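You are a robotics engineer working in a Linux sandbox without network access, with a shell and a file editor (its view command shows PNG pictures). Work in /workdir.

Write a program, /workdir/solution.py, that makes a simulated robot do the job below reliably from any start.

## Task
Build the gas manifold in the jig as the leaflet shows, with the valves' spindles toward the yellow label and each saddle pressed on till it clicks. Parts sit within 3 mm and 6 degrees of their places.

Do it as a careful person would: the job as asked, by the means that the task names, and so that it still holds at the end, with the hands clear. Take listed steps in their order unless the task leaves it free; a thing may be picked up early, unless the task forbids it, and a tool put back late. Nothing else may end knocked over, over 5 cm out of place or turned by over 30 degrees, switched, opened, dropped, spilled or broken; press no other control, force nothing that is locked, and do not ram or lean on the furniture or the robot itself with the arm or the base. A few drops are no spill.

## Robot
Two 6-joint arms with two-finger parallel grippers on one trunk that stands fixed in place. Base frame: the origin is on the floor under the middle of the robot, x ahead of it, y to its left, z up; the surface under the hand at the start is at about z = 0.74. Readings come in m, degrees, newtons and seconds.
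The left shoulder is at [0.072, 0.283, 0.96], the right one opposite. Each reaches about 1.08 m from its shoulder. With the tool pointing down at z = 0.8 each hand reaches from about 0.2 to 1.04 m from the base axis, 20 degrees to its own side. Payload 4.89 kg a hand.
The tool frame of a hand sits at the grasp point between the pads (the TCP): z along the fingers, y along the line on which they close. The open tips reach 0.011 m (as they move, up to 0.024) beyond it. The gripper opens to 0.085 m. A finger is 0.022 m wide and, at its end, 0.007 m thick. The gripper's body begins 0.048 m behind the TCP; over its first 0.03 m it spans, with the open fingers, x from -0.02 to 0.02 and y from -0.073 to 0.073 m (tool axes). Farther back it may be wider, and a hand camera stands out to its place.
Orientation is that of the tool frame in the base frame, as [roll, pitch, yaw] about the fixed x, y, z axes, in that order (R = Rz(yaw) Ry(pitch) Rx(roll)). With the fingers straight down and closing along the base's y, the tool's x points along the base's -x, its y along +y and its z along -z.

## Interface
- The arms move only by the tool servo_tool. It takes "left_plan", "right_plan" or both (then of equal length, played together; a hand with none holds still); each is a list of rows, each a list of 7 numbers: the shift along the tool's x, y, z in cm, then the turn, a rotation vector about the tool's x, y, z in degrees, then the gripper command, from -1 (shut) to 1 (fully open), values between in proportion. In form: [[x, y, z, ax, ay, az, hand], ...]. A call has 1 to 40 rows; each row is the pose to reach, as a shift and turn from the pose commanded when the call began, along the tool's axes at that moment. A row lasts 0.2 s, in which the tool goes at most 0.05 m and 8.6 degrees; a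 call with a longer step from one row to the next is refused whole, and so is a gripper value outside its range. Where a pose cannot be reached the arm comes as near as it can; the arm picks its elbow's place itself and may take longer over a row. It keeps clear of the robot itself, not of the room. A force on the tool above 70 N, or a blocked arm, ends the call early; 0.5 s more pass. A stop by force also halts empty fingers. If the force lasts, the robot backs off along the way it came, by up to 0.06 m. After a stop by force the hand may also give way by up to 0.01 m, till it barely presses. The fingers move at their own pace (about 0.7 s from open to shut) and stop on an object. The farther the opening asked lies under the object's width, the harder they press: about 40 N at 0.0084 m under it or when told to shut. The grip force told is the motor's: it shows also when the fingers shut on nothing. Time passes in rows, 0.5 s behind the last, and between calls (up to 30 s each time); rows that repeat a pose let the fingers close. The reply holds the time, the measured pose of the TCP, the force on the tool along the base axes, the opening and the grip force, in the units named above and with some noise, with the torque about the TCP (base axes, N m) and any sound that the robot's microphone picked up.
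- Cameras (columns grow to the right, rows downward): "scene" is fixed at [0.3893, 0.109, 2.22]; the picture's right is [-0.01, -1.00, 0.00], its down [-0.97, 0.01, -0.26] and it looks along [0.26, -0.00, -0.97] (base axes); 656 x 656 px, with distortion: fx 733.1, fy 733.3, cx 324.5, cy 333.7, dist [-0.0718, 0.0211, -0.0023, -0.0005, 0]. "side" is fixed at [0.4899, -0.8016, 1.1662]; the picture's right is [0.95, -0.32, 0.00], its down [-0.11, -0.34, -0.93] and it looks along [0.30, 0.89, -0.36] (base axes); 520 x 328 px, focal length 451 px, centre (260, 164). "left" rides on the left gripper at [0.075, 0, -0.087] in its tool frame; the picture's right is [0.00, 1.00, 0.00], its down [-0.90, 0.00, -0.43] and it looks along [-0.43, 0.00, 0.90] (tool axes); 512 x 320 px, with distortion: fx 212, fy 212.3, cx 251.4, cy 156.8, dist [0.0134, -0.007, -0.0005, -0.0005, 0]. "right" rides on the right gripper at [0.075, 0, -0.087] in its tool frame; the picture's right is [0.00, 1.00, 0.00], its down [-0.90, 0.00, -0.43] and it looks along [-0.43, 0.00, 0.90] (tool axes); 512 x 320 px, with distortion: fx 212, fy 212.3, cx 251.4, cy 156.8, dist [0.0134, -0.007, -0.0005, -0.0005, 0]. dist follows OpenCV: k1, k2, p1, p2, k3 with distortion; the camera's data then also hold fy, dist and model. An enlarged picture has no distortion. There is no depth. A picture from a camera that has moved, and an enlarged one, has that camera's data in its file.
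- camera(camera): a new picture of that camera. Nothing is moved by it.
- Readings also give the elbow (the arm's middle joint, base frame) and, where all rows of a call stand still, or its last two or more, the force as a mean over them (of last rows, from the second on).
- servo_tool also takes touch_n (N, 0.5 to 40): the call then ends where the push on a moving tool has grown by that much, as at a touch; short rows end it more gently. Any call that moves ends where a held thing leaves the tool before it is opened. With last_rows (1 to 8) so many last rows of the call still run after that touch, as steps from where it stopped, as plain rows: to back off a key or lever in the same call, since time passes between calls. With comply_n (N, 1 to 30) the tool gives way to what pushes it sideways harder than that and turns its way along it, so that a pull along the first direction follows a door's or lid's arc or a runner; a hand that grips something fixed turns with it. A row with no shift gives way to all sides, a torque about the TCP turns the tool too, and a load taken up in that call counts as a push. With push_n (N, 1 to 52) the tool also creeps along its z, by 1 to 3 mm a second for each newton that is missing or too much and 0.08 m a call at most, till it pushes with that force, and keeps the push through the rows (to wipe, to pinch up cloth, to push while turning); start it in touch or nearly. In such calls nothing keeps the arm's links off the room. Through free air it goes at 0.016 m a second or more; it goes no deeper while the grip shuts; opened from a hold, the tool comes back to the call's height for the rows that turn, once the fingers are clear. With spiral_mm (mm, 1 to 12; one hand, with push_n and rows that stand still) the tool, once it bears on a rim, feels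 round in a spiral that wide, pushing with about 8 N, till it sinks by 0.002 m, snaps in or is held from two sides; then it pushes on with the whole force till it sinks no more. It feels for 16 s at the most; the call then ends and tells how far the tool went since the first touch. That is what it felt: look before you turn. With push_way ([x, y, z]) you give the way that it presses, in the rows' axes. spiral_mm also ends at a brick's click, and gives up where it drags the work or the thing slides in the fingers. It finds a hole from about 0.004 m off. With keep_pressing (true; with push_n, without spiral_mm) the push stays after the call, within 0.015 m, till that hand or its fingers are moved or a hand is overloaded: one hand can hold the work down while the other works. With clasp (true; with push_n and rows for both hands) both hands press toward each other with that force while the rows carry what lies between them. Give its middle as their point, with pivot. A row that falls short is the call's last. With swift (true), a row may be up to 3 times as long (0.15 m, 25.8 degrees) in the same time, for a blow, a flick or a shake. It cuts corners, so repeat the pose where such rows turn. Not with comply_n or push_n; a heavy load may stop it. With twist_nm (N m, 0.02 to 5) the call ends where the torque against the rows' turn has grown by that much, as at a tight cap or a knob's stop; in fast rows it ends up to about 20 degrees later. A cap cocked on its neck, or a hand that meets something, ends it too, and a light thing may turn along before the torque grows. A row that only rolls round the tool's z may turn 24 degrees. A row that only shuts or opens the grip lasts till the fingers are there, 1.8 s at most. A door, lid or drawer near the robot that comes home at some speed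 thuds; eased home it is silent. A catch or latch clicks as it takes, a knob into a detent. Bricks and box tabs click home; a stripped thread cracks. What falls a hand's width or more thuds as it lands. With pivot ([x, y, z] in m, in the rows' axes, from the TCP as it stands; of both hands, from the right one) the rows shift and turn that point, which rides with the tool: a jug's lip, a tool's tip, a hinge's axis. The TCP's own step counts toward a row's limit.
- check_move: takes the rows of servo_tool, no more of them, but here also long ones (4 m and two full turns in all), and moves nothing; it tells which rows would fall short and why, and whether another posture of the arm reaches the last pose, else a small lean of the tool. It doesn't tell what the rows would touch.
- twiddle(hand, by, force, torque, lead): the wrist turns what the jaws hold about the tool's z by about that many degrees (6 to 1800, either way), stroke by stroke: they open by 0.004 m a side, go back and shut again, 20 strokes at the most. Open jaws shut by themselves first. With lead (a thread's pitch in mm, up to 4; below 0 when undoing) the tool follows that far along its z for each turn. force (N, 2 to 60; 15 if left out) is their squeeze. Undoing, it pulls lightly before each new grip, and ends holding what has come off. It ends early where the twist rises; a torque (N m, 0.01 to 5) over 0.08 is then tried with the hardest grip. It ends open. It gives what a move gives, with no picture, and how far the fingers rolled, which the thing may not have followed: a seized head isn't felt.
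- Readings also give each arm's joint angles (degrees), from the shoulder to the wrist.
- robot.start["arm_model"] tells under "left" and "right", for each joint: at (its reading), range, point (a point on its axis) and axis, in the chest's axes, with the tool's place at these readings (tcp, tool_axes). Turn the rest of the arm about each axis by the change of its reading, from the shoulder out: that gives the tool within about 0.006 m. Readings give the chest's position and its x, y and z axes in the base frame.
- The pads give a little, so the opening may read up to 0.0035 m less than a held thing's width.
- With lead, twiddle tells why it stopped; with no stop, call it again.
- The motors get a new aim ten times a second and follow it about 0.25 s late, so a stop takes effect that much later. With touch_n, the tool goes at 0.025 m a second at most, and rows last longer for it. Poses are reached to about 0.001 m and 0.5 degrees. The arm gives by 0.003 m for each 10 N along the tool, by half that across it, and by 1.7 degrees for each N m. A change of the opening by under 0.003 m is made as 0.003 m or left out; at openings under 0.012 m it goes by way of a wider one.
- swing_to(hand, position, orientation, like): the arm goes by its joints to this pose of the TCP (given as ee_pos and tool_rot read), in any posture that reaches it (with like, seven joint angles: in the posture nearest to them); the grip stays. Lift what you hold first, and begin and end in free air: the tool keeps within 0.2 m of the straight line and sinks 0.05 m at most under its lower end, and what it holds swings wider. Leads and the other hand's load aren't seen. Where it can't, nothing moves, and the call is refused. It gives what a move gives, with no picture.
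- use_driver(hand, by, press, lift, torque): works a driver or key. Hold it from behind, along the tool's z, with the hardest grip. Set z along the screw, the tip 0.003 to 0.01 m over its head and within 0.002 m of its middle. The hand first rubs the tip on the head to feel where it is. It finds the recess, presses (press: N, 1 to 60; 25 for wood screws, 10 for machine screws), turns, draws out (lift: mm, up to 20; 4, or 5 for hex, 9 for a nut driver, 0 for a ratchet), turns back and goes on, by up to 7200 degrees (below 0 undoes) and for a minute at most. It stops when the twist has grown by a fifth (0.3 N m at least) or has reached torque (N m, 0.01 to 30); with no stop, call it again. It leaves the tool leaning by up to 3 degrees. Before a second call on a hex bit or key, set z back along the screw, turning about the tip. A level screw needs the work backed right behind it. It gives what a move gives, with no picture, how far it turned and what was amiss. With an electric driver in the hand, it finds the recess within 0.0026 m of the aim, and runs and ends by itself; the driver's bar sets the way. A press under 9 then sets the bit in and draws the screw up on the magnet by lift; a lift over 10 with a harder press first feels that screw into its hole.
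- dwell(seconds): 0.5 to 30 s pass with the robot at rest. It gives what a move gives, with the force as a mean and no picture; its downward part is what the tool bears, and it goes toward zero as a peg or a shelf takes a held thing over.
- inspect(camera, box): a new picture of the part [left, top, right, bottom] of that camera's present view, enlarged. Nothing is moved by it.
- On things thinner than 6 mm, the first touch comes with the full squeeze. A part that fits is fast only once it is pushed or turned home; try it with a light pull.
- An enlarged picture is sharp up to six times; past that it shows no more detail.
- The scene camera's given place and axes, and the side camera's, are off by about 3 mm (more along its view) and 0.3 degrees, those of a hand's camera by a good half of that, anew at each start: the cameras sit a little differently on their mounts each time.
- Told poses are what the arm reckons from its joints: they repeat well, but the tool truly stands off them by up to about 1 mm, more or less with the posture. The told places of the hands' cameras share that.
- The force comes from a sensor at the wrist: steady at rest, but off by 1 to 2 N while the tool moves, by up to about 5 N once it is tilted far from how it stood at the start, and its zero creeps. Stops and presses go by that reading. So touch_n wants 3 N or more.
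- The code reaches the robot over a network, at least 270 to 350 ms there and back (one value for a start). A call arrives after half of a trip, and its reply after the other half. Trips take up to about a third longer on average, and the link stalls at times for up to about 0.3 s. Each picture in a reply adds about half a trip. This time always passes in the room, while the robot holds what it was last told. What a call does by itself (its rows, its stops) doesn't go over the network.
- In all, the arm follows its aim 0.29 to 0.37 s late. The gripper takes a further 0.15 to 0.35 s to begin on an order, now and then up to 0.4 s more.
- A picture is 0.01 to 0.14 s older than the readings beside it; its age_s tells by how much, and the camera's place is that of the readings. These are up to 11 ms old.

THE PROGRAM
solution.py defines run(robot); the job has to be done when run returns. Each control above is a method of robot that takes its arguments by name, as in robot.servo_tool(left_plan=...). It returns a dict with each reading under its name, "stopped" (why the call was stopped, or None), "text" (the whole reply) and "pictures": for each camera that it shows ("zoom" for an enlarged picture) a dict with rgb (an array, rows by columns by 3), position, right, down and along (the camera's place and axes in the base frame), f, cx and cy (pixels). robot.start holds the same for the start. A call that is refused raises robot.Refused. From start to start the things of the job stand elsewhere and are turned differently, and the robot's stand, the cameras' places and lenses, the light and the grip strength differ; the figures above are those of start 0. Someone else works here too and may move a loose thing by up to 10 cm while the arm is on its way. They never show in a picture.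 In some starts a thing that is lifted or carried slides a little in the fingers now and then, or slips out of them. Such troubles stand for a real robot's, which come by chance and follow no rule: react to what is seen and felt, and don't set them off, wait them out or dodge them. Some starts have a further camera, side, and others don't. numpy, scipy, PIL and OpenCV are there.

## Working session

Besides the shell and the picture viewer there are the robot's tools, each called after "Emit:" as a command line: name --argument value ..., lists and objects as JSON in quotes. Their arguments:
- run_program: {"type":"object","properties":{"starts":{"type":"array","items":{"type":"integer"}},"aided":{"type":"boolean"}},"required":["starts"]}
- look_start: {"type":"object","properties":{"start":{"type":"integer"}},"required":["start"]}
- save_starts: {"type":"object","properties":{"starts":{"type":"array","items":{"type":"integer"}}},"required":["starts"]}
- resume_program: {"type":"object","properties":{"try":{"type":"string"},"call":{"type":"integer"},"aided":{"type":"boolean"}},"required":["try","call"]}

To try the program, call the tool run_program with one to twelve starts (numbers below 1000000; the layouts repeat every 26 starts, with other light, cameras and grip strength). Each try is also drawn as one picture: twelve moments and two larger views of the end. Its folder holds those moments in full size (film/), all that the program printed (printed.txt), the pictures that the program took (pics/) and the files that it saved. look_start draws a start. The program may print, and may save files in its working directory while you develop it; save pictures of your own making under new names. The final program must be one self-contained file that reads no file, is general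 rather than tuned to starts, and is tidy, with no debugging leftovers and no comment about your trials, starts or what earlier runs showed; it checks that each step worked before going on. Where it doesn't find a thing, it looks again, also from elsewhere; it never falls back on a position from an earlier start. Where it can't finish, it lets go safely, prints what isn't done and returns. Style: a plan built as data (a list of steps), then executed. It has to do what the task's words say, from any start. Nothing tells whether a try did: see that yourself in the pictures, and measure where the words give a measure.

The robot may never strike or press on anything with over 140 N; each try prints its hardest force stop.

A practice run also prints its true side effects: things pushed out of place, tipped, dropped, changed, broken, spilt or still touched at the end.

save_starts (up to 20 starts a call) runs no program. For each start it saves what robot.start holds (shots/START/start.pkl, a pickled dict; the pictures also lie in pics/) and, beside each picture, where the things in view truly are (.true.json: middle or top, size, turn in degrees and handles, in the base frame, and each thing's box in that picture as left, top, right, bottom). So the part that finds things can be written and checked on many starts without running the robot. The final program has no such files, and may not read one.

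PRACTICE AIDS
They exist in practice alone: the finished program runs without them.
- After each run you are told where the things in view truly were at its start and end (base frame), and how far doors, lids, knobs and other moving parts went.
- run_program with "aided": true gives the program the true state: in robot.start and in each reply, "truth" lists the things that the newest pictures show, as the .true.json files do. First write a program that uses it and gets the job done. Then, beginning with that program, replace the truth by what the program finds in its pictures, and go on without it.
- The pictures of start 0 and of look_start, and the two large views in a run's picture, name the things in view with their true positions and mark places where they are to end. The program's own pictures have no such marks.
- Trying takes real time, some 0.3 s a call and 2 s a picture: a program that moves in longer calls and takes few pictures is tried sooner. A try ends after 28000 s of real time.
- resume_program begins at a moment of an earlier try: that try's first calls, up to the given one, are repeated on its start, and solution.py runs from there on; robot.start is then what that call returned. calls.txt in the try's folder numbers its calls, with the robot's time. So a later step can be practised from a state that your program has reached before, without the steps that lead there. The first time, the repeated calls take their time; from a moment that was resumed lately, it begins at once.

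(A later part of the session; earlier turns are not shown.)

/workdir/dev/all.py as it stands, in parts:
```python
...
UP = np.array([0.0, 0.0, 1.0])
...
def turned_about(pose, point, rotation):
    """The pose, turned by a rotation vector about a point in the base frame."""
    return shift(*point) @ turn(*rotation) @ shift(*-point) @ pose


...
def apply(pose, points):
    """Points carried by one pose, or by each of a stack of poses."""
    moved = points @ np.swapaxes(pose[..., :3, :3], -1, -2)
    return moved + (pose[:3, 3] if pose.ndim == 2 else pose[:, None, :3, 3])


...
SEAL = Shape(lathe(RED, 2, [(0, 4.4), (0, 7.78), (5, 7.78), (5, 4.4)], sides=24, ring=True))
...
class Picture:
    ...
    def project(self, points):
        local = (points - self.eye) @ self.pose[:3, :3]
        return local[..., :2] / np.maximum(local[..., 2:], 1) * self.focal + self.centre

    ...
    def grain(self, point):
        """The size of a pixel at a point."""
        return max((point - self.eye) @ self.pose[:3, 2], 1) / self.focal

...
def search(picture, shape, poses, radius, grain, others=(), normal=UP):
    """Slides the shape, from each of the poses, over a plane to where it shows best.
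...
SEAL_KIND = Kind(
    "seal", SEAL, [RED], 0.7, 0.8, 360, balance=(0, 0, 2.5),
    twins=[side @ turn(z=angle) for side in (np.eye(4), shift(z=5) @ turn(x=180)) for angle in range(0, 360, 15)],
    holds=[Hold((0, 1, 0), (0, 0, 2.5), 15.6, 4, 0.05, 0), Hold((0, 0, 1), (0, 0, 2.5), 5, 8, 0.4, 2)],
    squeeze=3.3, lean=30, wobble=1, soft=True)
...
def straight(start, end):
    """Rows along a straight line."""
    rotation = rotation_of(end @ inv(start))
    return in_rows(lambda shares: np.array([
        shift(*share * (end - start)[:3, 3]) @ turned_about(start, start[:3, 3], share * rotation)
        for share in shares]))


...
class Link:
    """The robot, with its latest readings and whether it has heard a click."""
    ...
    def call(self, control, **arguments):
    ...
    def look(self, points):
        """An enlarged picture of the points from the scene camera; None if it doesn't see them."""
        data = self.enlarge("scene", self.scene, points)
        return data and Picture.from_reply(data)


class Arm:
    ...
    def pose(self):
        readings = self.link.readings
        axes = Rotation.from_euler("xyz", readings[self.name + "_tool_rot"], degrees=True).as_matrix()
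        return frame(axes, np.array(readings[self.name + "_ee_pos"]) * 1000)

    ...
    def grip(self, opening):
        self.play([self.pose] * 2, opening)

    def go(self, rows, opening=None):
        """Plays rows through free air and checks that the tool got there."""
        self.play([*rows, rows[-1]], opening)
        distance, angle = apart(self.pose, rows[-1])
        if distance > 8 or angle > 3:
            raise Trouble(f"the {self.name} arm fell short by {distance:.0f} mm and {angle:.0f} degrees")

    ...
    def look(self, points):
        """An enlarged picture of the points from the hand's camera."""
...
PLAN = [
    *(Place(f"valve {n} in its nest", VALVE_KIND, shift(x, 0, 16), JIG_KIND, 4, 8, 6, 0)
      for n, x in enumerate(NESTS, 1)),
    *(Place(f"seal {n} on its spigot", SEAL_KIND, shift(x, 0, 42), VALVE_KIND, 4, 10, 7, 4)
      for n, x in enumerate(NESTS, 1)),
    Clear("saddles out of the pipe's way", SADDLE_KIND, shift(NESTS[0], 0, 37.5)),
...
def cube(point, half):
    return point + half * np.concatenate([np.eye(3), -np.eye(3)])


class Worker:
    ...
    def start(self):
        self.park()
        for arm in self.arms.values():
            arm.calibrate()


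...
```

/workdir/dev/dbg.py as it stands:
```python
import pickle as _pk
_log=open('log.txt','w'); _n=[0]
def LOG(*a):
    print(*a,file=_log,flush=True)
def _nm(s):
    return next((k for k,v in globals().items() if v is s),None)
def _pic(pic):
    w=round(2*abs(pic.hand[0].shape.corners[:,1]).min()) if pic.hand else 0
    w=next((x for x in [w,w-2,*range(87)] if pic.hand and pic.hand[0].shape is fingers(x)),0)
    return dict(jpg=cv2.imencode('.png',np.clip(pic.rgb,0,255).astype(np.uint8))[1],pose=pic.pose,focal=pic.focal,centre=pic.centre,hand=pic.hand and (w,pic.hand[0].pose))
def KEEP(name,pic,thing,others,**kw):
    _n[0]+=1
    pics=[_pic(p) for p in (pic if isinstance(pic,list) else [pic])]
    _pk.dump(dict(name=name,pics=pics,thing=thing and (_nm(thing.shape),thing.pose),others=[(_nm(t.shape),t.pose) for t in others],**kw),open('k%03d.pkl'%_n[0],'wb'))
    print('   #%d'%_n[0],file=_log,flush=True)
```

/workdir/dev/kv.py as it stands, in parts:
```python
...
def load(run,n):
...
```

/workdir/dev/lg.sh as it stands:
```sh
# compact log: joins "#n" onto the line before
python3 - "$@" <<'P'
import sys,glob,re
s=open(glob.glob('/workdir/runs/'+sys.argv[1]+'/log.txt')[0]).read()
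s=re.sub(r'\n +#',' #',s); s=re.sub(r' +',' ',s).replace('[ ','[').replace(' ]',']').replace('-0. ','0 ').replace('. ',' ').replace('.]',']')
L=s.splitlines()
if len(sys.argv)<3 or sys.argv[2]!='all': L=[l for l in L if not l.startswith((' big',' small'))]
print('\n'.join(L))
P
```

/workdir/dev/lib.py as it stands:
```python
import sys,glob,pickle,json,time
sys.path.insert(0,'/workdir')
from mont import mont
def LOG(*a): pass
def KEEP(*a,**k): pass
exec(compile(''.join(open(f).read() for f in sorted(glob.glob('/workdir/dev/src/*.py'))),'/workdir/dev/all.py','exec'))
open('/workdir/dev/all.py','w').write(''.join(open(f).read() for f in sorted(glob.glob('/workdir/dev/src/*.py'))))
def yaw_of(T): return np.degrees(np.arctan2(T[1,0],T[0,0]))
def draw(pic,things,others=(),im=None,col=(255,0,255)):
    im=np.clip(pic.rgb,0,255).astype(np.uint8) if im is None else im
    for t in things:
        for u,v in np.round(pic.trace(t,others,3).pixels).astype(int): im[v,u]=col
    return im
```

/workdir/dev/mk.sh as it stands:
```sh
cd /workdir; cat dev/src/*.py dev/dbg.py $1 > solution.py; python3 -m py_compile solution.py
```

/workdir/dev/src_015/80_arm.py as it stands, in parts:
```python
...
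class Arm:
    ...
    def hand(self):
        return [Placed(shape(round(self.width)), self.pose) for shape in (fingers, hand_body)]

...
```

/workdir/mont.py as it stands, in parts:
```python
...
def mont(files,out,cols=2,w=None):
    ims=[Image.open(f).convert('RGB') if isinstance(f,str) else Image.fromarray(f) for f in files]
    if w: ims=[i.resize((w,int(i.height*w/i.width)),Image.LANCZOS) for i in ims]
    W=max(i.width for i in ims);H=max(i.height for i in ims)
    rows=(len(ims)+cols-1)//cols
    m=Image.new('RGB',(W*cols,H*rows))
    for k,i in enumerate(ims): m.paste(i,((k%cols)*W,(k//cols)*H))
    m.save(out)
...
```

```bash
cd /workdir && cat > dev/q2.py <<'E'
import glob,re,sys
rows=[]
for f in sorted(glob.glob('/workdir/runs/0*/log.txt')):
    run=f.split('/')[-2]
    if int(run[:3])<int(sys.argv[1]): continue
    s=re.sub(r' +',' ',open(f).read())
    for leg in s.split('LEG t ')[1:]:
        m=re.match(r'\S+ seal \d.* w 15.6 c (\S+) tilt \[ ?(\S+) ',leg); sh=re.search(r'shut (\S+) (\S+) (\[.*\])',leg)
        if not(m and sh) or 'INJECT' in leg: continue
        lost=re.search(r'row (\d+).*left the tool',leg); hand=re.search(r' hand (\S+) (\[.*?\]) (\[.*?\]) (\S+)',leg)
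        out='LOST r'+lost[1] if lost else 'NOTIN' if "in the fingers" in leg else 'ok'
        rows.append((float(sh[1]),float(sh[2]),out,run,m[1],m[2],sh[3],hand and hand[1],hand and hand[4]))
import collections
for lo,hi in((0,12.6),(12.6,13.5),(13.5,14.3),(14.3,15.2),(15.2,20)):
    print(lo,hi,collections.Counter(r[2].split()[0] for r in rows if lo<=r[0]<hi))
for r in rows:
    if r[2]!='ok' or r[0]>13.5: print(*r)
E
python3 dev/q2.py 23
```

```text
0 12.6 Counter({'ok': 10, 'NOTIN': 5, 'LOST': 1})
12.6 13.5 Counter({'ok': 33, 'NOTIN': 3, 'LOST': 1})
13.5 14.3 Counter()
14.3 15.2 Counter({'ok': 36, 'LOST': 6})
15.2 20 Counter({'ok': 25, 'LOST': 2})
15.1 7.8 ok 023_start10 2.5 30. [-0.3 -0.1 -0.5] 0.87 15.1
15.1 6.4 ok 023_start10 2.1 30. [-0. 0.4 -0.8] 0.87 15.1
12.3 4.6 LOST r2 023_start10 2.2 30. [ 0.6 -0.2 -0.6] None None
15.1 6.6 ok 023_start10 2.6 15. [ 0.6 0.2 -1. ] 0.8 15.1
14.7 12.4 ok 023_start11 2.1 30. [-0.2 0.1 -0. ] 0.9 14.7
15.2 11.9 ok 023_start11 2.1 30. [ 0.5 0.2 -0.3] 0.9 15.2
15.1 8.3 ok 023_start52 2.5 30. [ 0.4 -0.2 -0.3] 0.88 15.7
15.1 10.0 ok 023_start52 2.5 30. [-0.3 0.4 -0.3] 0.89 15.7
15.1 8.1 ok 023_start52 2.4 30. [ 0.3 0.6 -0.1] 0.89 15.1
15.6 7.3 ok 023_start53 2.2 30. [-0.2 -0.2 -0.5] 0.92 15.6
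14.8 7.0 ok 023_start53 2.2 30. [ 0.6 -0.2 -0.1] 0.91 14.8
15.6 10.2 ok 023_start53 2.2 30. [-0.8 0.6 -0.1] 0.92 14.8
14.8 7.7 ok 023_start54 2.4 30. [-0.6 -0.2 -0.4] 0.86 14.8
14.8 7.6 ok 023_start54 2.2 30. [ 0.1 -0.2 0. ] 0.89 14.8
14.8 7.7 ok 023_start54 2.2 30. [ 0.3 -0.1 -0.2] 0.92 14.8
14.7 10.8 ok 023_start57 2.1 30. [ 0.7 -0.2 0.1] 0.88 14.7
15.6 13.4 ok 023_start57 2.1 30. [-0.5 -0. -0.3] 0.88 15.6
15.3 12.9 ok 023_start57 2.1 30. [-0.2 0.1 -0. ] 0.83 15.3
14.7 13.3 ok 023_start57 2.1 30. [ 0.4 0.8 -0.1] 0.93 14.7
15.1 7.2 ok 024_start56 2.1 30. [ 0.5 0. -0.3] 0.9 15.1
12.5 1.1 NOTIN 024_start56 4.4 0. [ 0.7 0.5 -0.4] 0.31 12.5
12.4 0.2 NOTIN 024_start58 5.5 1. [ 0.5 0.2 -0.9] 0.28 12.4
15.6 7.9 ok 024_start58 5.3 -13. [-0.1 -0.7 -0.3] 0.91 15.6
15.6 7.4 ok 024_start58 2.1 30. [ 0.4 0.3 -0. ] 0.86 15.6
15.2 6.3 ok 024_start58 2.1 30. [-0. -0.7 0. ] 0.87 15.6
12.0 0.2 NOTIN 024_start58 4.0 15. [-0.6 0.3 -1. ] 0.34 12.0
15.2 12.5 ok 030_start107 2.2 30. [-0.1 -0.6 -0.4] 0.87 15.2
14.7 13.6 ok 030_start107 2.2 30. [ 0.1 0. -0.9] 0.8 14.7
14.7 14.0 ok 030_start107 2.2 30. [ 0.3 -0.4 -0.7] 0.86 14.7
14.7 15.9 ok 030_start107 2.2 30. [ 0.1 -0.1 -0.5] 0.86 14.7
14.8 9.1 ok 030_start138 2.4 30. [-0.1 -0. 0.2] 0.88 14.8
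14.4 5.4 LOST r9 030_start138 2.4 30. [ 0.6 0.4 -1.1] None None
14.8 5.3 ok 030_start60 2.2 30. [ 0.9 0.2 -0.9] 0.86 14.8
15.2 7.4 ok 030_start60 2.2 30. [ 0.5 -0.3 -0.5] 0.85 15.2
15.6 7.9 ok 030_start60 2.2 30. [ 0.4 -0.3 -0.3] 0.86 15.6
15.6 9.3 ok 030_start60 2.1 30. [ 0. -0.3 -0.1] 0.84 15.6
15.2 5.2 ok 030_start62 2.2 30. [ 0.3 -0.2 -0.4] 0.82 14.9
14.9 5.0 ok 030_start62 2.5 30. [-0.1 -0.2 -0.1] 0.89 14.9
14.9 5.2 ok 030_start62 2.1 30. [ 0.7 -0.1 -0.4] 0.9 14.9
15.7 18.5 ok 030_start88 2.5 30. [-0.3 0.1 0.9] 0.83 15.7
15.1 13.9 LOST r2 030_start88 2.4 30. [ 0. -0.9 0.4] None None
14.8 6.6 LOST r1 031_start63 2.3 30. [ 0.1 0. -0.6] None None
14.8 7.1 LOST r20 031_start63 2.3 30. [-0.2 0.3 -0. ] None None
14.7 10.8 ok 031_start64 2.2 30. [ 0.1 -0.8 -0.2] 0.83 14.7
15.2 12.2 ok 031_start64 2.5 8. [ 0.9 0.2 -0.7] 0.96 15.2
15.5 12.6 ok 031_start78 2.2 30. [-0. -0.5 -0.4] 0.85 15.5
14.8 9.7 ok 031_start78 2.2 30. [-0.1 -0. 0.7] 0.82 14.8
13.2 2.0 NOTIN 031_start79 2.2 30. [ 0.5 -0.8 0. ] 0.35 12.0
14.8 8.2 LOST r16 031_start79 2.2 30. [0.1 0.3 0. ] None None
15.7 9.6 LOST r3 031_start79 2.2 30. [-0. 0.7 -0.4] None None
12.3 0.0 NOTIN 031_start79 4.0 30. [ 1.2 0.3 -2.1] 0.37 12.9
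12.9 2.8 LOST r5 031_start79 5.1 0. [ 0.1 -0.1 1. ] None None
14.8 7.2 ok 031_start79 2.0 7. [-0.5 -0.4 0.6] 0.84 14.8
15.1 8.5 ok 031_start80 2.4 30. [ 0.1 -0.1 0.4] 0.89 15.1
15.1 9.7 ok 031_start80 2.2 30. [0.3 0. 0.2] 0.89 15.1
15.1 8.3 ok 031_start80 2.2 30. [-0.5 -0.6 -0.2] 0.88 15.1
14.8 7.5 LOST r1 031_start80 2.1 30. [0.5 0.3 0.1] 0.85 14.8
15.7 8.9 ok 031_start80 2.2 -2. [-0.5 -0.3 0.7] 0.85 15.7
14.8 4.3 ok 031_start81 2.2 30. [-0.7 0.3 -0.3] 0.86 14.8
15.0 10.7 ok 031_start82 2.2 30. [ 0.1 0.2 -0.5] 0.86 15.0
12.9 0.9 NOTIN 031_start82 2.2 30. [-0.5 -0. -1.4] 0.33 12.2
15.3 13.3 ok 031_start82 2.2 30. [ 0.9 0.1 -0.4] 0.86 15.3
15.3 12.0 ok 031_start82 2.2 30. [ 0.3 -0.2 -0.6] 0.85 15.3
15.3 13.3 ok 031_start82 3.3 0. [-0.2 0.2 0.1] 0.69 15.3
15.2 7.3 ok 031_start83 2.1 30. [ 0. -0.8 -0.1] 0.88 15.2
14.8 7.7 ok 031_start83 2.2 30. [ 0.5 0.3 -0.8] 0.84 14.8
15.2 6.5 ok 031_start83 2.2 30. [-0.2 0.5 0.3] 0.9 15.2
14.8 5.6 ok 031_start83 2.2 30. [-0.5 -0.1 -0.8] 0.82 14.8
14.7 11.4 ok 031_start84 2.2 30. [ 0.3 -0. -0.2] 0.83 14.7
14.7 12.7 ok 031_start84 2.5 30. [-0.1 -0.2 -0. ] 0.83 14.7
15.2 11.6 LOST r4 031_start84 2.1 30. [ 0. -0.8 -0.8] None None
15.2 12.8 ok 031_start84 2.1 30. [ 0.3 0.2 -0.8] 0.91 15.2
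14.7 11.5 ok 031_start84 2.2 30. [ 0.7 -0.7 0.3] 0.84 14.7
14.8 9.9 ok 031_start85 2.1 30. [ 0.3 -0.8 -0.8] 0.83 14.8
12.9 2.2 NOTIN 031_start85 2.1 30. [-0. 0.2 0.4] 0.4 11.7
12.5 3.0 NOTIN 031_start85 2.1 30. [-0.2 0. -0.4] 0.37 10.9
15.6 9.8 ok 031_start85 2.1 30. [ 0. -0.6 -0. ] 0.89 15.6
15.2 8.0 ok 031_start86 2.1 30. [-0.1 -0.1 0.1] 0.91 15.2
14.8 8.3 ok 031_start86 2.2 30. [-0.3 0.2 -0.8] 0.87 14.8
```

```bash
cd /workdir && for r in 79 82 85; do echo == $r; sh dev/lg.sh 031_start$r | cut -c1-125 | awk '/^LEG/{p=($0~/seal/)} p' | grep -v "^ look valve\|^ lowered\|stray" | sed 's/ on its spigot//; s/stopped in //; s/; the commanded.*//' | grep -v "^TROUBLE" | head -$([ $r = 79 ] && echo 62 || echo 24); done
```

```text
== 79
LEG t 179.7 seal 1 R [920 -246] w 15.6 c 2.2 tilt [30 30] 
 look seal 0.9 [3.2 -1.8 0] [0.1 0 0.3] #20
 shut 13.2 2.0 [0.5 -0.8 0]
 hand 0.35 [3.3 0.1 2.2] [0.1 4 -0.1] 12.0 #21
 aside True 12.0 [828 106 854]
LEG t 244.2 seal 1 R [933 -372] w 15.6 c 2.2 tilt [30 30] 
 look seal 0.9 [2.6 -1.2 -0] [0.1 0 -0.2] #23
 shut 14.8 8.2 [0.1 0.3 0]
 !! [] row 16 (right hand): the held thing left the tool
 aside True 12.9 [917 -136 841]
LEG t 316.5 seal 1 R [925 -288] w 15.6 c 2.2 tilt [30 30] 
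 look seal 0.89 [2.2 -0.6 0] [0.1 0 0.7] #25
 shut 15.7 9.6 [0 0.7 -0.4]
 !! [] row 3 (right hand): the held thing left the tool
 aside False 10.9 [922 -246 832]
LEG t 376.5 seal 1 R [929 -330] w 15.6 c 2.2 tilt [30 30] 
 look seal 0.9 [2.2 -1.1 -0] [0.1 0 1.6] #27
 shut 12.9 2.9 [-0.4 -0.7 0.2]
 hand 0.81 [0.9 -0.2 0.1] [0.1 -3.3 0] 12.9 #28
 look seal 0.97 [0.5 0 0.1] [-1 -2.3 0.1] #30
LEG t 440.6 seal 2 L [903 81] w 15.6 c 3.7 tilt [30 30] 
 look seal 0.9 [-2.9 1 -0] [0.1 0 0.1] #31
 shut 12.9 1.9 [-1.6 -0.3 2.3]
 hand 0.82 [0.6 -0.1 -0.1] [-0.3 -3.1 0.2] 12.9 #32
 look seal 0.95 [-0.1 0 0] [1.3 -0.4 -0.2] #34
LEG t 478.7 seal 3 R [1044 -146] w 15.6 c 4.0 tilt [30 30] 
 look seal 0.9 [1.4 -0.1 0] [0 0.1 0.9] #35
 shut 12.3 0.0 [1.2 0.3 -2.1]
 hand 0.37 [3.7 0.1 1.6] [0 -3.2 -0.1] 12.9 #36
 aside True 12.9 [829 -30 860]
LEG t 532.2 seal 3 R [934 -265] w 15.6 c 5.1 tilt [0 0] 
 look seal 0.87 [1.6 -1.3 0] [-0.1 0 -0.1] #38
 shut 12.9 2.8 [0.1 -0.1 1]
 !! [] row 5 (right hand): the held thing left the tool
 aside True 11.5 [859 -84 848]
LEG t 655.1 seal 3 R [1045 -145] w 15.6 c 5.4 tilt [-30 -30] 
 look seal 0.75 [0.6 -0.7 0] [0.1 -0.1 -0.2] #41
 shut 11.5 2.7 [1.1 0.1 2.1]
 hand 0.69 [-1.9 0 -0.8] [0.3 2.1 -0] 11.5 #42
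 look seal 0.62 [1.6 -6.5 -0.1] [-2 -4.1 -0.8] #44
 look seal 0.75 [0.4 0.3 4.8] [-21.8 -8.7 1.4] #45
LEG t 683.9 seal 3 R [831 -38] w 15.6 c 2.0 tilt [7 30] 
 look seal 0.95 [-0.2 0.1 0.1] [0.5 -1.8 1] #46
 look seal 0.91 [-0.3 0.4 0.7] [4.1 -1.7 1.6] #47
 look seal 0.86 [0.1 0 -0] [0 0.1 0.3] #48
 shut 14.8 7.2 [-0.5 -0.4 0.6]
 hand 0.84 [0.2 -0.4 0] [0.2 -2.2 0.1] 14.8 #49
 hand 0.86 [0.2 -0.3 -0.1] [0.2 -3.3 0.2] 14.8 #51
 look seal 0.97 [-0.4 -0.2 0.1] [-0.3 -1 -0.1] #53
 examine seal [917 -154 749] 3 0.92 356 ([916.2, -154.1, 746.8], [-0.02, -1.0, 0.02]) #56
LEG t 806.0 seal 4 R [916 -152] w 15.6 c 3.9 tilt [46 -30] [854 -487] ROUGH
 look seal 0.68 [0.1 0.1 0] [-0.2 0 -0.3] #57
 !! [] row 2 (right hand): the held thing left the tool
 examine seal [917 -154 749] 3 0.95 429 ([916.8, -154.4, 747.3], [-0.44, 0.9, -0.02]) #60
LEG t 904.6 seal 4 R [916 -152] w 15.6 c 4.8 tilt [-31 45] [878 -469] ROUGH
 look seal 0.65 [-0.2 0.2 -0.1] [0.3 0 -0.3] #61
 look seal 0.56 [-0.1 0.9 -0.5] [0.2 0.1 0.2] #62
 examine seal [917 -154 749] 3 0.95 420 ([916.7, -154.3, 746.9], [0.05, -1.0, 0.01]) #65
LEG t 999.4 seal 4 L [917 -157] w 15.6 c 5.9 tilt [44 -15] [709 273] ROUGH
 look seal 0.71 [0.2 0.9 -0] [-0.2 0 0.4] #66
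 shut 10.9 2.8 [-0.1 0.3 0.1]
LEG t 1053.6 seal 4 R [711 275] w 15.6 c 3.7 tilt [30 30] 
== 82
LEG t 173.8 seal 1 R [942 -233] w 15.6 c 2.2 tilt [30 30] 
 look seal 0.89 [1.8 -2.7 -0] [-0.1 0 0.2] #21
 shut 15.0 10.7 [0.1 0.2 -0.5]
 hand 0.86 [0.5 -0.1 0.3] [0.1 -1.5 0] 15.0 #22
 look seal 0.97 [0 -0.6 0] [-0.7 0.9 -0.2] #24
LEG t 215.3 seal 2 R [930 -197] w 15.6 c 2.2 tilt [30 30] 
 look seal 0.91 [0 -0.3 -0] [0 0 0.2] #25
 shut 12.9 0.9 [-0.5 0 -1.4]
 hand 0.33 [2.7 0.2 1.2] [0.2 0.9 0.2] 12.2 #26
 aside True 12.200000000000001 [827 128 857]
LEG t 256.6 seal 2 R [958 -275] w 15.6 c 2.2 tilt [30 30] 
 look seal 0.89 [1.3 0.5 0] [0.1 0 -1] #28
 shut 15.3 13.3 [0.9 0.1 -0.4]
 hand 0.86 [-0.4 0.1 -0.2] [0 -0.5 -0] 15.3 #29
 look seal 0.93 [-0.1 0.2 0] [-0.6 0.6 0.6] #31
LEG t 304.8 seal 3 R [973 -314] w 15.6 c 2.2 tilt [30 30] 
 look seal 0.89 [1 0.3 0] [0 0 0.6] #32
 shut 15.3 12.0 [0.3 -0.2 -0.6]
 hand 0.85 [0.3 0.4 0.3] [0 -0.1 -0] 15.3 #33
 look seal 0.96 [-0.3 0.1 -0] [-0.7 -0.3 0] #35
LEG t 343.3 seal 4 R [932 -195] w 15.6 c 3.3 tilt [0 0] 
 look seal 0.86 [-1.1 -0.4 -0] [0.2 0 -2.7] #36
 shut 15.3 13.3 [-0.2 0.2 0.1]
 hand 0.69 [1.1 0 0.9] [0.2 0 0] 15.3 #37
== 85
LEG t 148.4 seal 1 R [837 -293] w 15.6 c 2.1 tilt [30 30] 
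 look seal 0.89 [2.4 1.2 0] [0 0 0] #18
 shut 14.8 9.9 [0.3 -0.8 -0.8]
 hand 0.83 [0.8 -0.4 0.3] [-0.3 -2 -0.1] 14.8 #19
 look seal 0.96 [0.8 -0.2 0] [-1.2 0.1 -0.2] #21
LEG t 194.4 seal 2 R [861 -373] w 15.6 c 2.1 tilt [30 30] 
 look seal 0.89 [0.3 0 0] [0 0 -0.9] #22
 shut 12.9 2.2 [0 0.2 0.4]
 hand 0.4 [1.5 -0.6 0] [0.2 -2.1 -0] 11.7 #23
 aside True 11.700000000000001 [829 29 858]
LEG t 249.3 seal 2 R [864 -386] w 15.6 c 2.1 tilt [30 30] 
 look seal 0.96 [0.4 1.7 0.1] [-0.1 0 -0.2] #25
 shut 12.9 2.1 [-0.2 0 -0.3]
 hand 0.9 [0.6 -0.2 0.3] [0 -5.9 0.5] 12.9 #26
 look seal 0.97 [-0.6 -0.4 0] [-0.1 0.6 -0.2] #28
LEG t 292.4 seal 3 R [853 -345] w 15.6 c 2.1 tilt [30 30] 
 look seal 0.89 [0 0 0] [0.1 0 -0.1] #29
 shut 12.5 3.0 [-0.2 0 -0.4]
 hand 0.37 [2.2 -0.3 1.1] [0 -0.7 0.1] 10.9 #30
 aside False 10.9 [827 -30 856]
LEG t 328.7 seal 3 R [850 -330] w 15.6 c 2.1 tilt [30 30] 
 look seal 0.89 [0.7 1.6 0] [0 0 -0.5] #32
 shut 15.6 9.8 [0 -0.6 -0]
 hand 0.89 [0.3 -0.1 0.1] [-0.1 -0.8 -0.1] 15.6 #33
```

```bash
cd /workdir && head -c 1500 runs/031_start85/calls.txt | head -8; grep -n "" runs/031_start85/calls.txt | awk -F: '$1>=76 && $1<=90' | cut -c1-200; cat dev/t_drag.py | head -30
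```

```text
1 3.4 s servo_tool
2 6.8 s servo_tool
3 8.8 s servo_tool
4 9.1 s inspect
5 11.3 s servo_tool
6 11.7 s inspect
7 12.2 s inspect
8 12.7 s inspect
76:76 163.0 s servo_tool
77:77 167.7 s servo_tool
78:78 168.1 s inspect
79:79 169.7 s servo_tool
80:80 172.6 s servo_tool
81:81 174.5 s servo_tool
82:82 176.4 s servo_tool
83:83 177.7 s servo_tool
84:84 182.7 s servo_tool
85:85 185.6 s servo_tool
86:86 185.9 s inspect
87:87 186.6 s inspect
88:88 188.3 s servo_tool
89:89 191.3 s servo_tool
90:90 193.1 s servo_tool
def run(robot):
    link=Link(robot)
    link.readings=link.call('dwell',seconds=0.5)
    for n in ('left','right'):
        if n not in robot.start['pictures']: robot.start['pictures'][n]=link.call('camera',camera=n)['pictures'][n]
    arm=Arm(link,'left',LEFT); other=Arm(link,'right',RIGHT)
    def seal():
        T=link.call('camera',camera='scene').get('truth') or []
        return [t['centre'] for t in T if 'seal' in t['name'] and t['centre'][1]>0]
    print(arm.pose[:3,3].round(),other.pose[:3,3].round())
    w=Worker.__new__(Worker); w.link,w.bench=link,Bench(); w.arms={LEFT:arm,RIGHT:other}; w.busy=arm
    for a in (arm,other):
        if a.pose[2,3]<900: a.move(80*UP)
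    w.park()
    top=shift(790,138,753.2)@DOWN@on_tips(0)
    w.travel(arm,shift(z=90)@top,0)
    for touch in (3,8):
        t=arm.creep(shift(z=12)@top,shift(z=-4)@top,touch); s=arm.pose
        print('touch',t,(s-top)[:3,3].round(1),link.readings['left_force'])
        s=shift(z=-2.5)@s; arm.play([s]*3); print((arm.pose-top)[:3,3].round(1),link.readings['left_force']); s=arm.pose
        arm.play([shift(x=-k)@s for k in np.arange(0,16,1.5)]); print((arm.pose-top)[:3,3].round(1),link.readings['left_force'])
        arm.move(60*UP); w.park(); print(seal())
        break
_Link=Link.__init__
def _li(self,robot):
    self.robot,self.readings,self.clicked=robot,robot.start,False
Link.__init__=_li
```

```bash
cd /workdir && cat > dev/t_seal.py <<'E'
def _li(self,robot):
    self.robot,self.readings,self.clicked=robot,robot.start,False
Link.__init__=_li
def run(robot):
    link=Link(robot)
    link.readings=link.call('dwell',seconds=0.5)
    robot.start.setdefault('pictures',{})
    for n in ('left','right'):
        if n not in robot.start['pictures']: robot.start['pictures'][n]=link.call('camera',camera=n)['pictures'][n]
    arm=Arm(link,'right',RIGHT); arm.opening=27.6
    c=np.array([839.4,-291.8,762.5]); base=arm.pose; ims=[]
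    rd=lambda:'%.1f/%.1f'%(arm.width,link.readings['right_grasp_force'])
    for yaw in (0,8,16,24,-8):
        arm.go(straight(arm.pose,turned_about(base,c,yaw*UP)))
        out=[]
        for cmd in (12.3,12.3,10.5,8.5):
            arm.grip(cmd); a=rd(); link.call('dwell',seconds=2); out.append(f'{cmd}: {a} {rd()}')
            if yaw in(0,16): ims.append(cv2.resize(arm.look(cube(c,14)).rgb,(400,250)))
            arm.grip(27.6)
        print(yaw,' | '.join(out))
    cv2.imwrite('sq.png',np.vstack([np.hstack(ims[:4]),np.hstack(ims[4:])])[...,::-1])
E
sh dev/mk.sh dev/t_seal.py
```

```text
(no output)
```

Emit:
resume_program --try "031_start85" --call 80

```text
start 85: the program crashed; ended at 208 s after 22 calls; force stops 0; side effects: clip seal0 is still touched; picture: runs/032_start85/film.png
truly, at the start (base frame, m): short manifold pipe middle [0.734, 0.01, 0.769], turned -92.0 degrees; clip-on valve middle [1.036, 0.279, 0.758], turned -19.0 degrees; valve seal middle [0.839, -0.291, 0.762], turned -75.0 degrees; clip-on valve middle [0.97, 0.411, 0.758], turned 14.0 degrees; valve seal middle [0.85, -0.332, 0.762], turned -75.0 degrees; clip-on valve middle [0.922, 0.269, 0.758], turned -112.0 degrees; valve seal middle [0.861, -0.372, 0.762], turned -75.0 degrees; clip-on valve middle [0.91, 0.153, 0.758], turned -64.0 degrees; valve seal middle [0.872, -0.413, 0.762], turned -75.0 degrees; spring saddle middle [0.666, -0.237, 0.748], turned -113.0 degrees; spring saddle middle [0.663, -0.062, 0.748], turned -106.0 degrees; spring saddle middle [0.771, -0.42, 0.748], turned -139.0 degrees; spring saddle middle [0.999, -0.343, 0.748], turned -75.0 degrees
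truly, at the end (base frame, m): short manifold pipe middle [0.734, 0.01, 0.769], turned -92.0 degrees; clip-on valve middle [0.818, -0.113, 0.774], turned -90.0 degrees; valve seal middle [0.84, -0.295, 0.763], turned -68.0 degrees; clip-on valve middle [0.819, -0.038, 0.774], turned -90.0 degrees; valve seal middle [0.851, -0.334, 0.762], turned -75.0 degrees; clip-on valve middle [0.819, 0.037, 0.774], turned -90.0 degrees; valve seal middle [0.862, -0.375, 0.762], turned -75.0 degrees; clip-on valve middle [0.819, 0.112, 0.774], turned -90.0 degrees; valve seal middle [0.873, -0.416, 0.762], turned -74.0 degrees; spring saddle middle [0.666, -0.237, 0.748], turned -113.0 degrees; spring saddle middle [0.663, -0.062, 0.748], turned -106.0 degrees; spring saddle middle [0.771, -0.42, 0.748], turned -139.0 degrees; spring saddle middle [0.999, -0.343, 0.748], turned -75.0 degrees; seal board middle [0.856, -0.355, 0.751], turned -75.0 degrees; supply pack middle [1.19, -0.43, 0.77], turned -89.0 degrees; leaflet middle [1.128, -0.012, 0.873], turned -105.0 degrees
0 12.3: 14.8/7.3 14.8/7.4 | 12.3: 14.8/8.8 14.8/8.6 | 10.5: 11.3/3.1 11.3/3.0 | 8.5: 8.6/0.5 8.6/0.2
Traceback (most recent call last):
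  File "solution.py", line 2067, in run
    arm.grip(cmd); a=rd(); link.call('dwell',seconds=2); out.append(f'{cmd}: {a} {rd()}')
    ~~~~~~~~^^^^^
  File "solution.py", line 1481, in grip
    self.play([self.pose] * 2, opening)
    ~~~~~~~~~^^^^^^^^^^^^^^^^^^^^^^^^^^
  File "solution.py", line 1476, in play
    raise Trouble(stopped)
<run_path>.Trouble: stopped in row 2 (right hand): the held thing left the tool; the commanded pose is now the measured one
```

```bash
cd /workdir && cat > dev/q3.py <<'E'
import sys
A=sys.argv[1:]; sys.argv=['x']
exec(open('/workdir/dev/kv.py').read().split("if __name__")[0])
ims=[]
for a in A:
    r,n=a.split(':'); d=load(glob.glob('/workdir/runs/'+r)[0],n); p=d['pic']
    u,v=p.project(apply(d['T'].pose,SEAL.middle)).astype(int); k=int(13/p.grain(d['T'].pose[:3,3]))
    ims.append(cv2.resize(np.uint8(p.rgb[max(v-k,0):v+k,max(u-k,0):u+k]),(300,300),interpolation=cv2.INTER_CUBIC))
mont(ims,'/workdir/v/a.png',4,300)
E
python3 dev/q3.py 031_start85:19 031_start85:26 031_start85:33 031_start79:28 031_start79:32 031_start63:21 031_start63:29 031_start82:22
```

```text
(no output)
```

View /workdir/v/a.png

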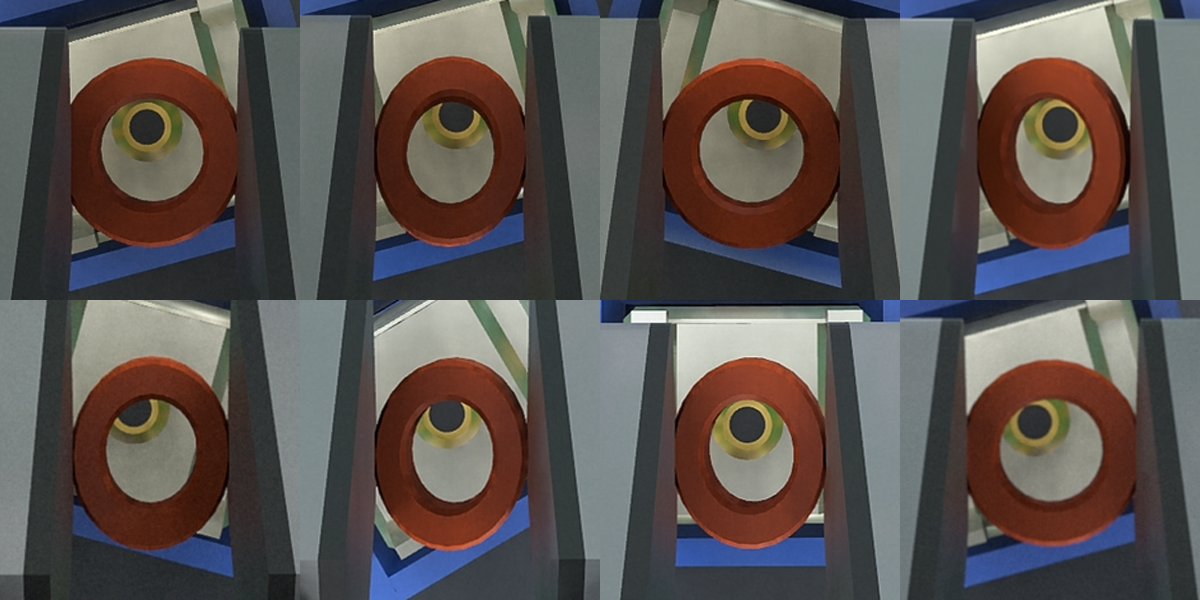

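```bash
cd /workdir && cat > dev/q4.py <<'E'
import glob,re,sys,collections
import numpy as np
tot=collections.Counter()
for f in sorted(glob.glob('/workdir/runs/0*/log.txt')):
    run=f.split('/')[-2]
    if int(run[:3])<int(sys.argv[1]) or 'INJECT' in open(f).read(): continue
    s=re.sub(r' +',' ',open(f).read()); out=[]
    for leg in s.split('LEG t ')[1:]:
        k=leg.split()[1][:3]
        if ' shut' not in leg: continue
        lost=re.search(r'row (\d+).*left the tool',leg); hand=re.search(r' hand (\S+) \[(.*?)\] \[(.*?)\] (\S+)',leg)
        tot[k]+=1
        if lost or 'in the fingers' in leg: out.append(k+':LOST'); tot[k+'L']+=1
        elif hand:
            o=np.array(hand[2].split(),float); r=np.array(hand[3].split(),float)
            if np.linalg.norm(o)>2 or (k!='sea' and abs(r).max()>4): out.append(f'{k}:{o[0]:.0f},{o[2]:.0f}/{r[1]:.0f}')
    print(run[4:].replace('start',''),*out,end=' | ')
print(); print(tot)
E
python3 dev/q4.py 17
```

```text
3 sad:LOST sad:-3,-1/1 | 4 | 6 | 8 val:LOST pip:LOST | 10 | 11 sad:-2,1/3 | 12 | 26 pip:-1,0/9 pip:-20,-11/-11 | 27 | 28 | 31 val:LOST | 9 | 10 | 11 val:LOST | 10 | 10 sea:LOST | 11 val:1,4/2 val:LOST sad:LOST | 52 val:0,3/-1 | 53 sad:LOST | 54 val:1,2/-1 sad:LOST | 57 | 59 | 59 | 107 pip:1,2/-1 | 116 val:LOST val:-0,2/2 sad:-2,1/6 sad:2,0/-0 | 138 sea:LOST pip:-0,3/-1 | 60 sad:-1,1/4 | 62 sad:-2,-0/-2 | 88 val:LOST sea:LOST pip:0,2/-1 | 61 | 63 sea:LOST sea:LOST | 64 val:0,3/-2 val:1,3/2 | 78 sad:0,-1/-11 | 79 sea:LOST sea:LOST sea:LOST sea:LOST sea:LOST sea:-2,-1/2 | 80 sea:LOST sad:LOST | 81 val:1,4/-2 sad:-1,5/-0 | 82 sea:LOST sad:-0,-0/-11 | 83 | 84 sea:LOST | 85 sea:LOST sea:LOST | 86 | 85 | 
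Counter({'sad': 227, 'val': 173, 'sea': 167, 'pip': 41, 'seaL': 15, 'valL': 6, 'sadL': 5, 'pipL': 1})
```

```bash
cd /workdir && for r in 015_start3 017_start3 018_start9 019_start10 020_start0 021_start5 022_start5 023_start10; do echo -n "$r: "; grep -A5 "^SEAL_KIND" runs/$r/solution.py | grep -o "squeeze=[0-9.]*\|Hold((0, 1, 0)[^H]*" | tr '\n' ' '; grep -A2 "LEG.*seal" runs/$r/log.txt >/dev/null; sh dev/lg.sh $r | awk '/^LEG/{p=($0~/seal/)} p&&/shut/{printf "%s/%s ",$2,$3} p&&/left the tool/&&/!!/{printf "LOST "}'; echo; done; for r in runs/01[5-9]* runs/02[0-2]*; do echo -n "${r:5} "; sh dev/lg.sh ${r:5} | awk '/^LEG/{p=($0~/seal/)} p&&/shut/{printf "%s/%s ",$2,$3} p&&/TROUBLE/&&!/INJ/{printf "TR "}'; echo; done 2>/dev/null | head -40
```

```text
015_start3: Hold((0, 1, 0), (0, 0, 2.5), 15.6, 4, 0.55, 0)], squeeze=1.7, lean=30, wobble=1) 14.8/2.4 15.1/3.3 14.8/1.3 14.0/1.1 
017_start3: Hold((0, 1, 0), (0, 0, 2.5), 15.6, 4, 0.55, 0)], squeeze=1.7, lean=30, wobble=1) 14.8/3.4 15.7/4.1 15.1/3.0 15.1/3.1 
018_start9: Hold((0, 1, 0), (0, 0, 2.5), 15.6, 4, 0.55, 0)], squeeze=1.7, lean=30, wobble=1) 15.7/2.7 13.1/1.7 15.7/3.7 14.8/1.7 
019_start10: Hold((0, 1, 0), (0, 0, 2.5), 15.6, 4, 0.55, 0)], squeeze=1.7, lean=30, wobble=1) 13.2/1.4 14.8/1.9 15.1/2.4 15.1/2.4 
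020_start0: Hold((0, 1, 0), (0, 0, 2.5), 15.6, 4, 0.15, 0)], squeeze=1.7, lean=30, wobble=1) 15.6/4.0 14.5/1.3 14.5/0.9 15.6/5.1 
021_start5: 
022_start5: 
023_start10: Hold((0, 1, 0), (0, 0, 2.5), 15.6, 4, 0.15, 0),  squeeze=3.3 15.1/7.8 15.1/6.4 12.3/4.6 LOST 15.1/6.6 12.9/0.8 
015_start2 15.6/5.2 15.6/5.1 TR 15.2/5.1 15.2/2.4 
015_start3 14.8/2.4 15.1/3.3 14.8/1.3 14.0/1.1 
015_start4 14.8/5.0 14.8/3.2 15.5/4.3 14.8/1.7 
015_start5 TR 15.1/3.6 15.6/4.3 15.6/3.7 15.6/4.1 
015_start6 14.8/2.4 TR 15.6/10.9 15.2/4.2 14.8/2.7 
015_start7 15.6/7.8 14.9/2.0 14.9/2.4 13.9/0.8 
016_start0 
016_start1 
017_start3 14.8/3.4 15.7/4.1 15.1/3.0 15.1/3.1 
017_start4 14.8/1.5 14.8/2.3 14.8/2.1 14.8/2.4 
017_start6 14.8/0.8 14.0/0.5 15.6/7.3 14.4/1.0 
017_start8 15.2/6.7 15.2/2.2 14.9/2.8 13.9/1.3 
018_start10 15.1/4.1 15.1/2.4 14.8/1.1 14.3/0.9 
018_start11 12.4/2.6 seal/1 TR 15.6/7.3 14.5/1.7 14.0/1.1 TR 15.6/5.9 15.6/9.6 
018_start12 15.5/5.3 TR 14.9/1.9 14.9/2.5 15.2/2.8 
018_start26 15.1/4.6 15.7/3.3 14.8/1.0 15.1/3.6 
018_start27 14.9/2.0 15.1/3.9 15.6/5.6 14.4/1.0 
018_start28 15.6/12.2 14.4/0.9 14.4/1.6 13.9/0.8 
018_start31 12.7/3.5 15.6/8.6 15.2/4.3 15.2/4.7 
018_start9 15.7/2.7 13.1/1.7 15.7/3.7 14.8/1.7 
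019_start10 13.2/1.4 14.8/1.9 15.1/2.4 15.1/2.4 
019_start11 
020_start0 15.6/4.0 14.5/1.3 14.5/0.9 15.6/5.1 
020_start1 
020_start10 15.1/1.7 15.1/3.0 15.1/2.5 15.1/2.2 
020_start11 15.2/4.2 14.0/0.5 TR TR TR TR TR TR TR 
020_start2 14.9/2.8 14.9/1.8 14.0/1.2 TR 15.2/3.2 15.6/3.7 
020_start5 15.6/5.1 15.6/2.8 14.8/1.2 TR 15.1/4.6 14.5/1.5 14.8/1.2 TR 14.8/1.0 TR 13.9/1.3 TR 13.9/0.4 TR 13.9/0.3 TR 13.9/2.1 TR 14.8/1.1 
021_start5 
022_start5 grep: runs/021_start5/log.txt: No such file or directory
Traceback (most recent call last):
  File "<stdin>", line 2, in <module>
IndexError: list index out of range
grep: runs/022_start5/log.txt: No such file or directory
Traceback (most recent call last):
  File "<stdin>", line 2, in <module>
IndexError: list index out of range
```

```bash
cd /workdir && sh dev/lg.sh 020_start5 | cut -c1-110 | awk '/^LEG/{p=($0~/seal/)} p' | grep "^LEG\|shut\|!!\|hand" | sed 's/ on its spigot//; s/stopped in //; s/; the commanded.*//' | sed -n 12,44p; cat runs/022_start5/printed.txt | head -20; cat > dev/t_sq.py <<'E'
del PLAN[8:]
SEAL_KIND.squeeze=1.7
E
sh dev/mk.sh dev/t_sq.py
```

```text
 hand 0.94 [0.3 0.1 -0] [0 -1.1 -0] 15.1 #35
LEG t 458.3 seal 4 R [960 -49] w 15.6 c 4.2 tilt [30 30] 
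 shut 14.5 1.5 [0 -0.6 0.4]
 !! ['heard: thud'] None
LEG t 563.8 seal 4 R [843 -27] w 15.6 c 6.0 tilt [0 0] 
 shut 14.8 1.2 [0.2 0.1 -0.3]
 hand 0.32 [0.1 -4.9 -0.5] [0.2 1.9 -0.1] 13.9 #42
LEG t 666.0 seal 4 R [843 -27] w 15.6 c 5.6 tilt [0 0] 
 shut 14.8 1.0 [-0.3 0.2 -0.2]
 hand 0.3 [-0.5 -5.2 -0.4] [0.1 4 -0] 14.5 #46
LEG t 766.1 seal 4 L [844 -28] w 15.6 c 6.5 tilt [0 0] 
 shut 13.9 1.3 [0 0 0.1]
 hand 0.16 [-1.8 -0.1 -1] [0 2.9 -0] 13.3 #50
LEG t 868.5 seal 4 L [843 -28] w 15.6 c 6.2 tilt [2 0] 
 shut 13.9 0.4 [0.2 0.2 0.3]
 hand 0.31 [0 -5.2 -0.3] [0.1 2 -0] 13.9 #54
LEG t 962.6 seal 4 R [845 -29] w 15.6 c 9.1 tilt [2 0] 
 shut 13.9 0.3 [-0.1 -0.4 -1.1]
 hand 0.18 [0.9 -0.7 -0.2] [0 3.9 0] 13.9 #58
LEG t 1078.1 seal 4 R [845 -28] w 15.6 c 8.7 tilt [0 0] 
 shut 13.9 2.1 [0.3 0 -0.2]
 hand 0.14 [-3.2 -0.8 -1.3] [0.4 -2.3 0] 13.3 #62
LEG t 1178.4 seal 4 L [843 -23] w 15.6 c 9.9 tilt [1 -0] 
 shut 14.8 1.1 [-0.1 0.3 -0]
 hand 0.87 [0.5 0 0.3] [-0.1 -5 -0] 14.8 #66
planned 774.0 floor 772.1 [-0.5, -0.1, 1.5]
2.5 13.9 [ 2.5 14.5  0.8 14.5  0.4] None
2.5 12.2 [ 2.2 13.3  1.8 13.3  1.8] None
1.5 13.9 [ 1.8 14.5  0.9 14.5  0.8] None
1.5 12.2 [ 1.5 12.8  1.6 12.8  2.1] None
0.6 13.9 [ 0.8 13.9  1.1 13.9  0.1] None
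0.6 12.2 [ 0.6 12.4  1.8 12.4  1.7] None
```

Emit:
run_program --starts '[79,85,63]'

```text
start 79: the program ran to its end; ended at 463 s after 210 calls; force stops 0; side effects: none; picture: runs/033_start79/film.png
truly, at the start (base frame, m): short manifold pipe middle [0.722, -0.045, 0.769], turned -90.0 degrees; clip-on valve middle [1.039, 0.305, 0.758], turned 139.0 degrees; valve seal middle [0.922, -0.249, 0.762], turned -84.0 degrees; clip-on valve middle [0.943, 0.233, 0.758], turned -178.0 degrees; valve seal middle [0.927, -0.29, 0.762], turned -84.0 degrees; clip-on valve middle [0.757, 0.409, 0.758], turned -48.0 degrees; valve seal middle [0.931, -0.332, 0.762], turned -84.0 degrees; clip-on valve middle [0.922, 0.099, 0.758], turned -24.0 degrees; valve seal middle [0.935, -0.374, 0.762], turned -84.0 degrees; spring saddle middle [0.806, -0.309, 0.748], turned -170.0 degrees; spring saddle middle [1.029, -0.295, 0.748], turned -91.0 degrees; spring saddle middle [0.745, -0.445, 0.748], turned 80.0 degrees; spring saddle middle [0.776, -0.372, 0.748], turned -138.0 degrees
truly, at the end (base frame, m): short manifold pipe middle [0.722, -0.045, 0.769], turned -90.0 degrees; clip-on valve middle [0.819, -0.113, 0.774], turned -90.0 degrees; valve seal middle [0.831, 0.112, 0.784], turned 47.0 degrees; clip-on valve middle [0.819, 0.038, 0.774], turned -90.0 degrees; valve seal middle [0.831, 0.037, 0.784], turned 69.0 degrees; clip-on valve middle [0.819, 0.112, 0.774], turned -90.0 degrees; valve seal middle [0.83, -0.037, 0.784], turned -112.0 degrees; clip-on valve middle [0.819, -0.037, 0.774], turned -90.0 degrees; valve seal middle [0.83, -0.112, 0.784], turned -98.0 degrees; spring saddle middle [0.806, -0.309, 0.748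], turned -170.0 degrees; spring saddle middle [1.029, -0.295, 0.748], turned -91.0 degrees; spring saddle middle [0.745, -0.445, 0.748], turned 80.0 degrees; spring saddle middle [0.776, -0.372, 0.748], turned -138.0 degrees
valve 4 in its nest: stopped in row 20 (left hand): the held thing left the tool; the commanded pose is now the measured one

start 85: the program ran to its end; ended at 296 s after 148 calls; force stops 0; side effects: none; picture: runs/033_start85/film.png
truly, at the start (base frame, m): short manifold pipe middle [0.734, 0.01, 0.769], turned -92.0 degrees; clip-on valve middle [1.036, 0.279, 0.758], turned -19.0 degrees; valve seal middle [0.839, -0.291, 0.762], turned -75.0 degrees; clip-on valve middle [0.97, 0.411, 0.758], turned 14.0 degrees; valve seal middle [0.85, -0.332, 0.762], turned -75.0 degrees; clip-on valve middle [0.922, 0.269, 0.758], turned -112.0 degrees; valve seal middle [0.861, -0.372, 0.762], turned -75.0 degrees; clip-on valve middle [0.91, 0.153, 0.758], turned -64.0 degrees; valve seal middle [0.872, -0.413, 0.762], turned -75.0 degrees; spring saddle middle [0.666, -0.237, 0.748], turned -113.0 degrees; spring saddle middle [0.663, -0.062, 0.748], turned -106.0 degrees; spring saddle middle [0.771, -0.42, 0.748], turned -139.0 degrees; spring saddle middle [0.999, -0.343, 0.748], turned -75.0 degrees
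truly, at the end (base frame, m): short manifold pipe middle [0.734, 0.01, 0.769], turned -92.0 degrees; clip-on valve middle [0.819, -0.113, 0.774], turned -90.0 degrees; valve seal middle [0.829, 0.113, 0.784], turned 104.0 degrees; clip-on valve middle [0.819, -0.038, 0.774], turned -90.0 degrees; valve seal middle [0.829, -0.038, 0.784], turned -34.0 degrees; clip-on valve middle [0.82, 0.038, 0.774], turned -90.0 degrees; valve seal middle [0.83, 0.038, 0.784], turned -31.0 degrees; clip-on valve middle [0.819, 0.112, 0.774], turned -90.0 degrees; valve seal middle [0.83, -0.113, 0.784], turned 92.0 degrees; spring saddle middle [0.666, -0.237, 0.748], turned -113.0 degrees; spring saddle middle [0.663, -0.062, 0.748], turned -106.0 degrees; spring saddle middle [0.771, -0.42, 0.748], turned -139.0 degrees; spring saddle middle [0.999, -0.343, 0.748], turned -75.0 degrees

start 63: the program ran to its end; ended at 494 s after 226 calls; force stops 0; side effects: none; picture: runs/033_start63/film.png
truly, at the start (base frame, m): short manifold pipe middle [0.732, 0.078, 0.769], turned 89.0 degrees; clip-on valve middle [1.014, 0.292, 0.758], turned 13.0 degrees; valve seal middle [0.904, -0.255, 0.762], turned -92.0 degrees; clip-on valve middle [1.025, 0.49, 0.758], turned 125.0 degrees; valve seal middle [0.903, -0.297, 0.762], turned -92.0 degrees; clip-on valve middle [0.9, 0.368, 0.758], turned 99.0 degrees; valve seal middle [0.902, -0.339, 0.762], turned -92.0 degrees; clip-on valve middle [0.815, 0.091, 0.758], turned 43.0 degrees; valve seal middle [0.901, -0.381, 0.762], turned -92.0 degrees; spring saddle middle [0.702, -0.418, 0.748], turned -151.0 degrees; spring saddle middle [0.976, -0.413, 0.748], turned 64.0 degrees; spring saddle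 middle [0.969, -0.03, 0.748], turned -86.0 degrees; spring saddle middle [0.815, -0.314, 0.748], turned -90.0 degrees; seal board middle [0.902, -0.318, 0.751], turned -92.0 degrees
truly, at the end (base frame, m): short manifold pipe middle [0.732, 0.078, 0.769], turned 89.0 degrees; clip-on valve middle [0.869, 0.012, 0.774], turned -90.0 degrees; valve seal middle [0.88, 0.012, 0.784], turned 28.0 degrees; clip-on valve middle [0.868, -0.063, 0.774], turned -90.0 degrees; valve seal middle [0.88, 0.162, 0.784], turned 25.0 degrees; clip-on valve middle [0.869, 0.087, 0.774], turned -90.0 degrees; valve seal middle [0.88, 0.087, 0.784], turned 45.0 degrees; clip-on valve middle [0.869, 0.162, 0.774], turned -90.0 degrees; valve seal middle [0.879, -0.063, 0.784], turned 164.0 degrees; spring saddle middle [0.702, -0.418, 0.748], turned -151.0 degrees; spring saddle middle [0.976, -0.413, 0.748], turned 64.0 degrees; spring saddle middle [0.969, -0.03, 0.748], turned -86.0 degrees; spring saddle middle [0.815, -0.314, 0.748], turned -90.0 degrees
valve 4 in its nest: stopped in row 2 (left hand): the held thing left the tool; the commanded pose is now the measured one
valve 4 in its nest: the valve isn't where it was
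seal 3 on its spigot: stopped in row 6 (right hand): the held thing left the tool; the commanded pose is now the measured one
```

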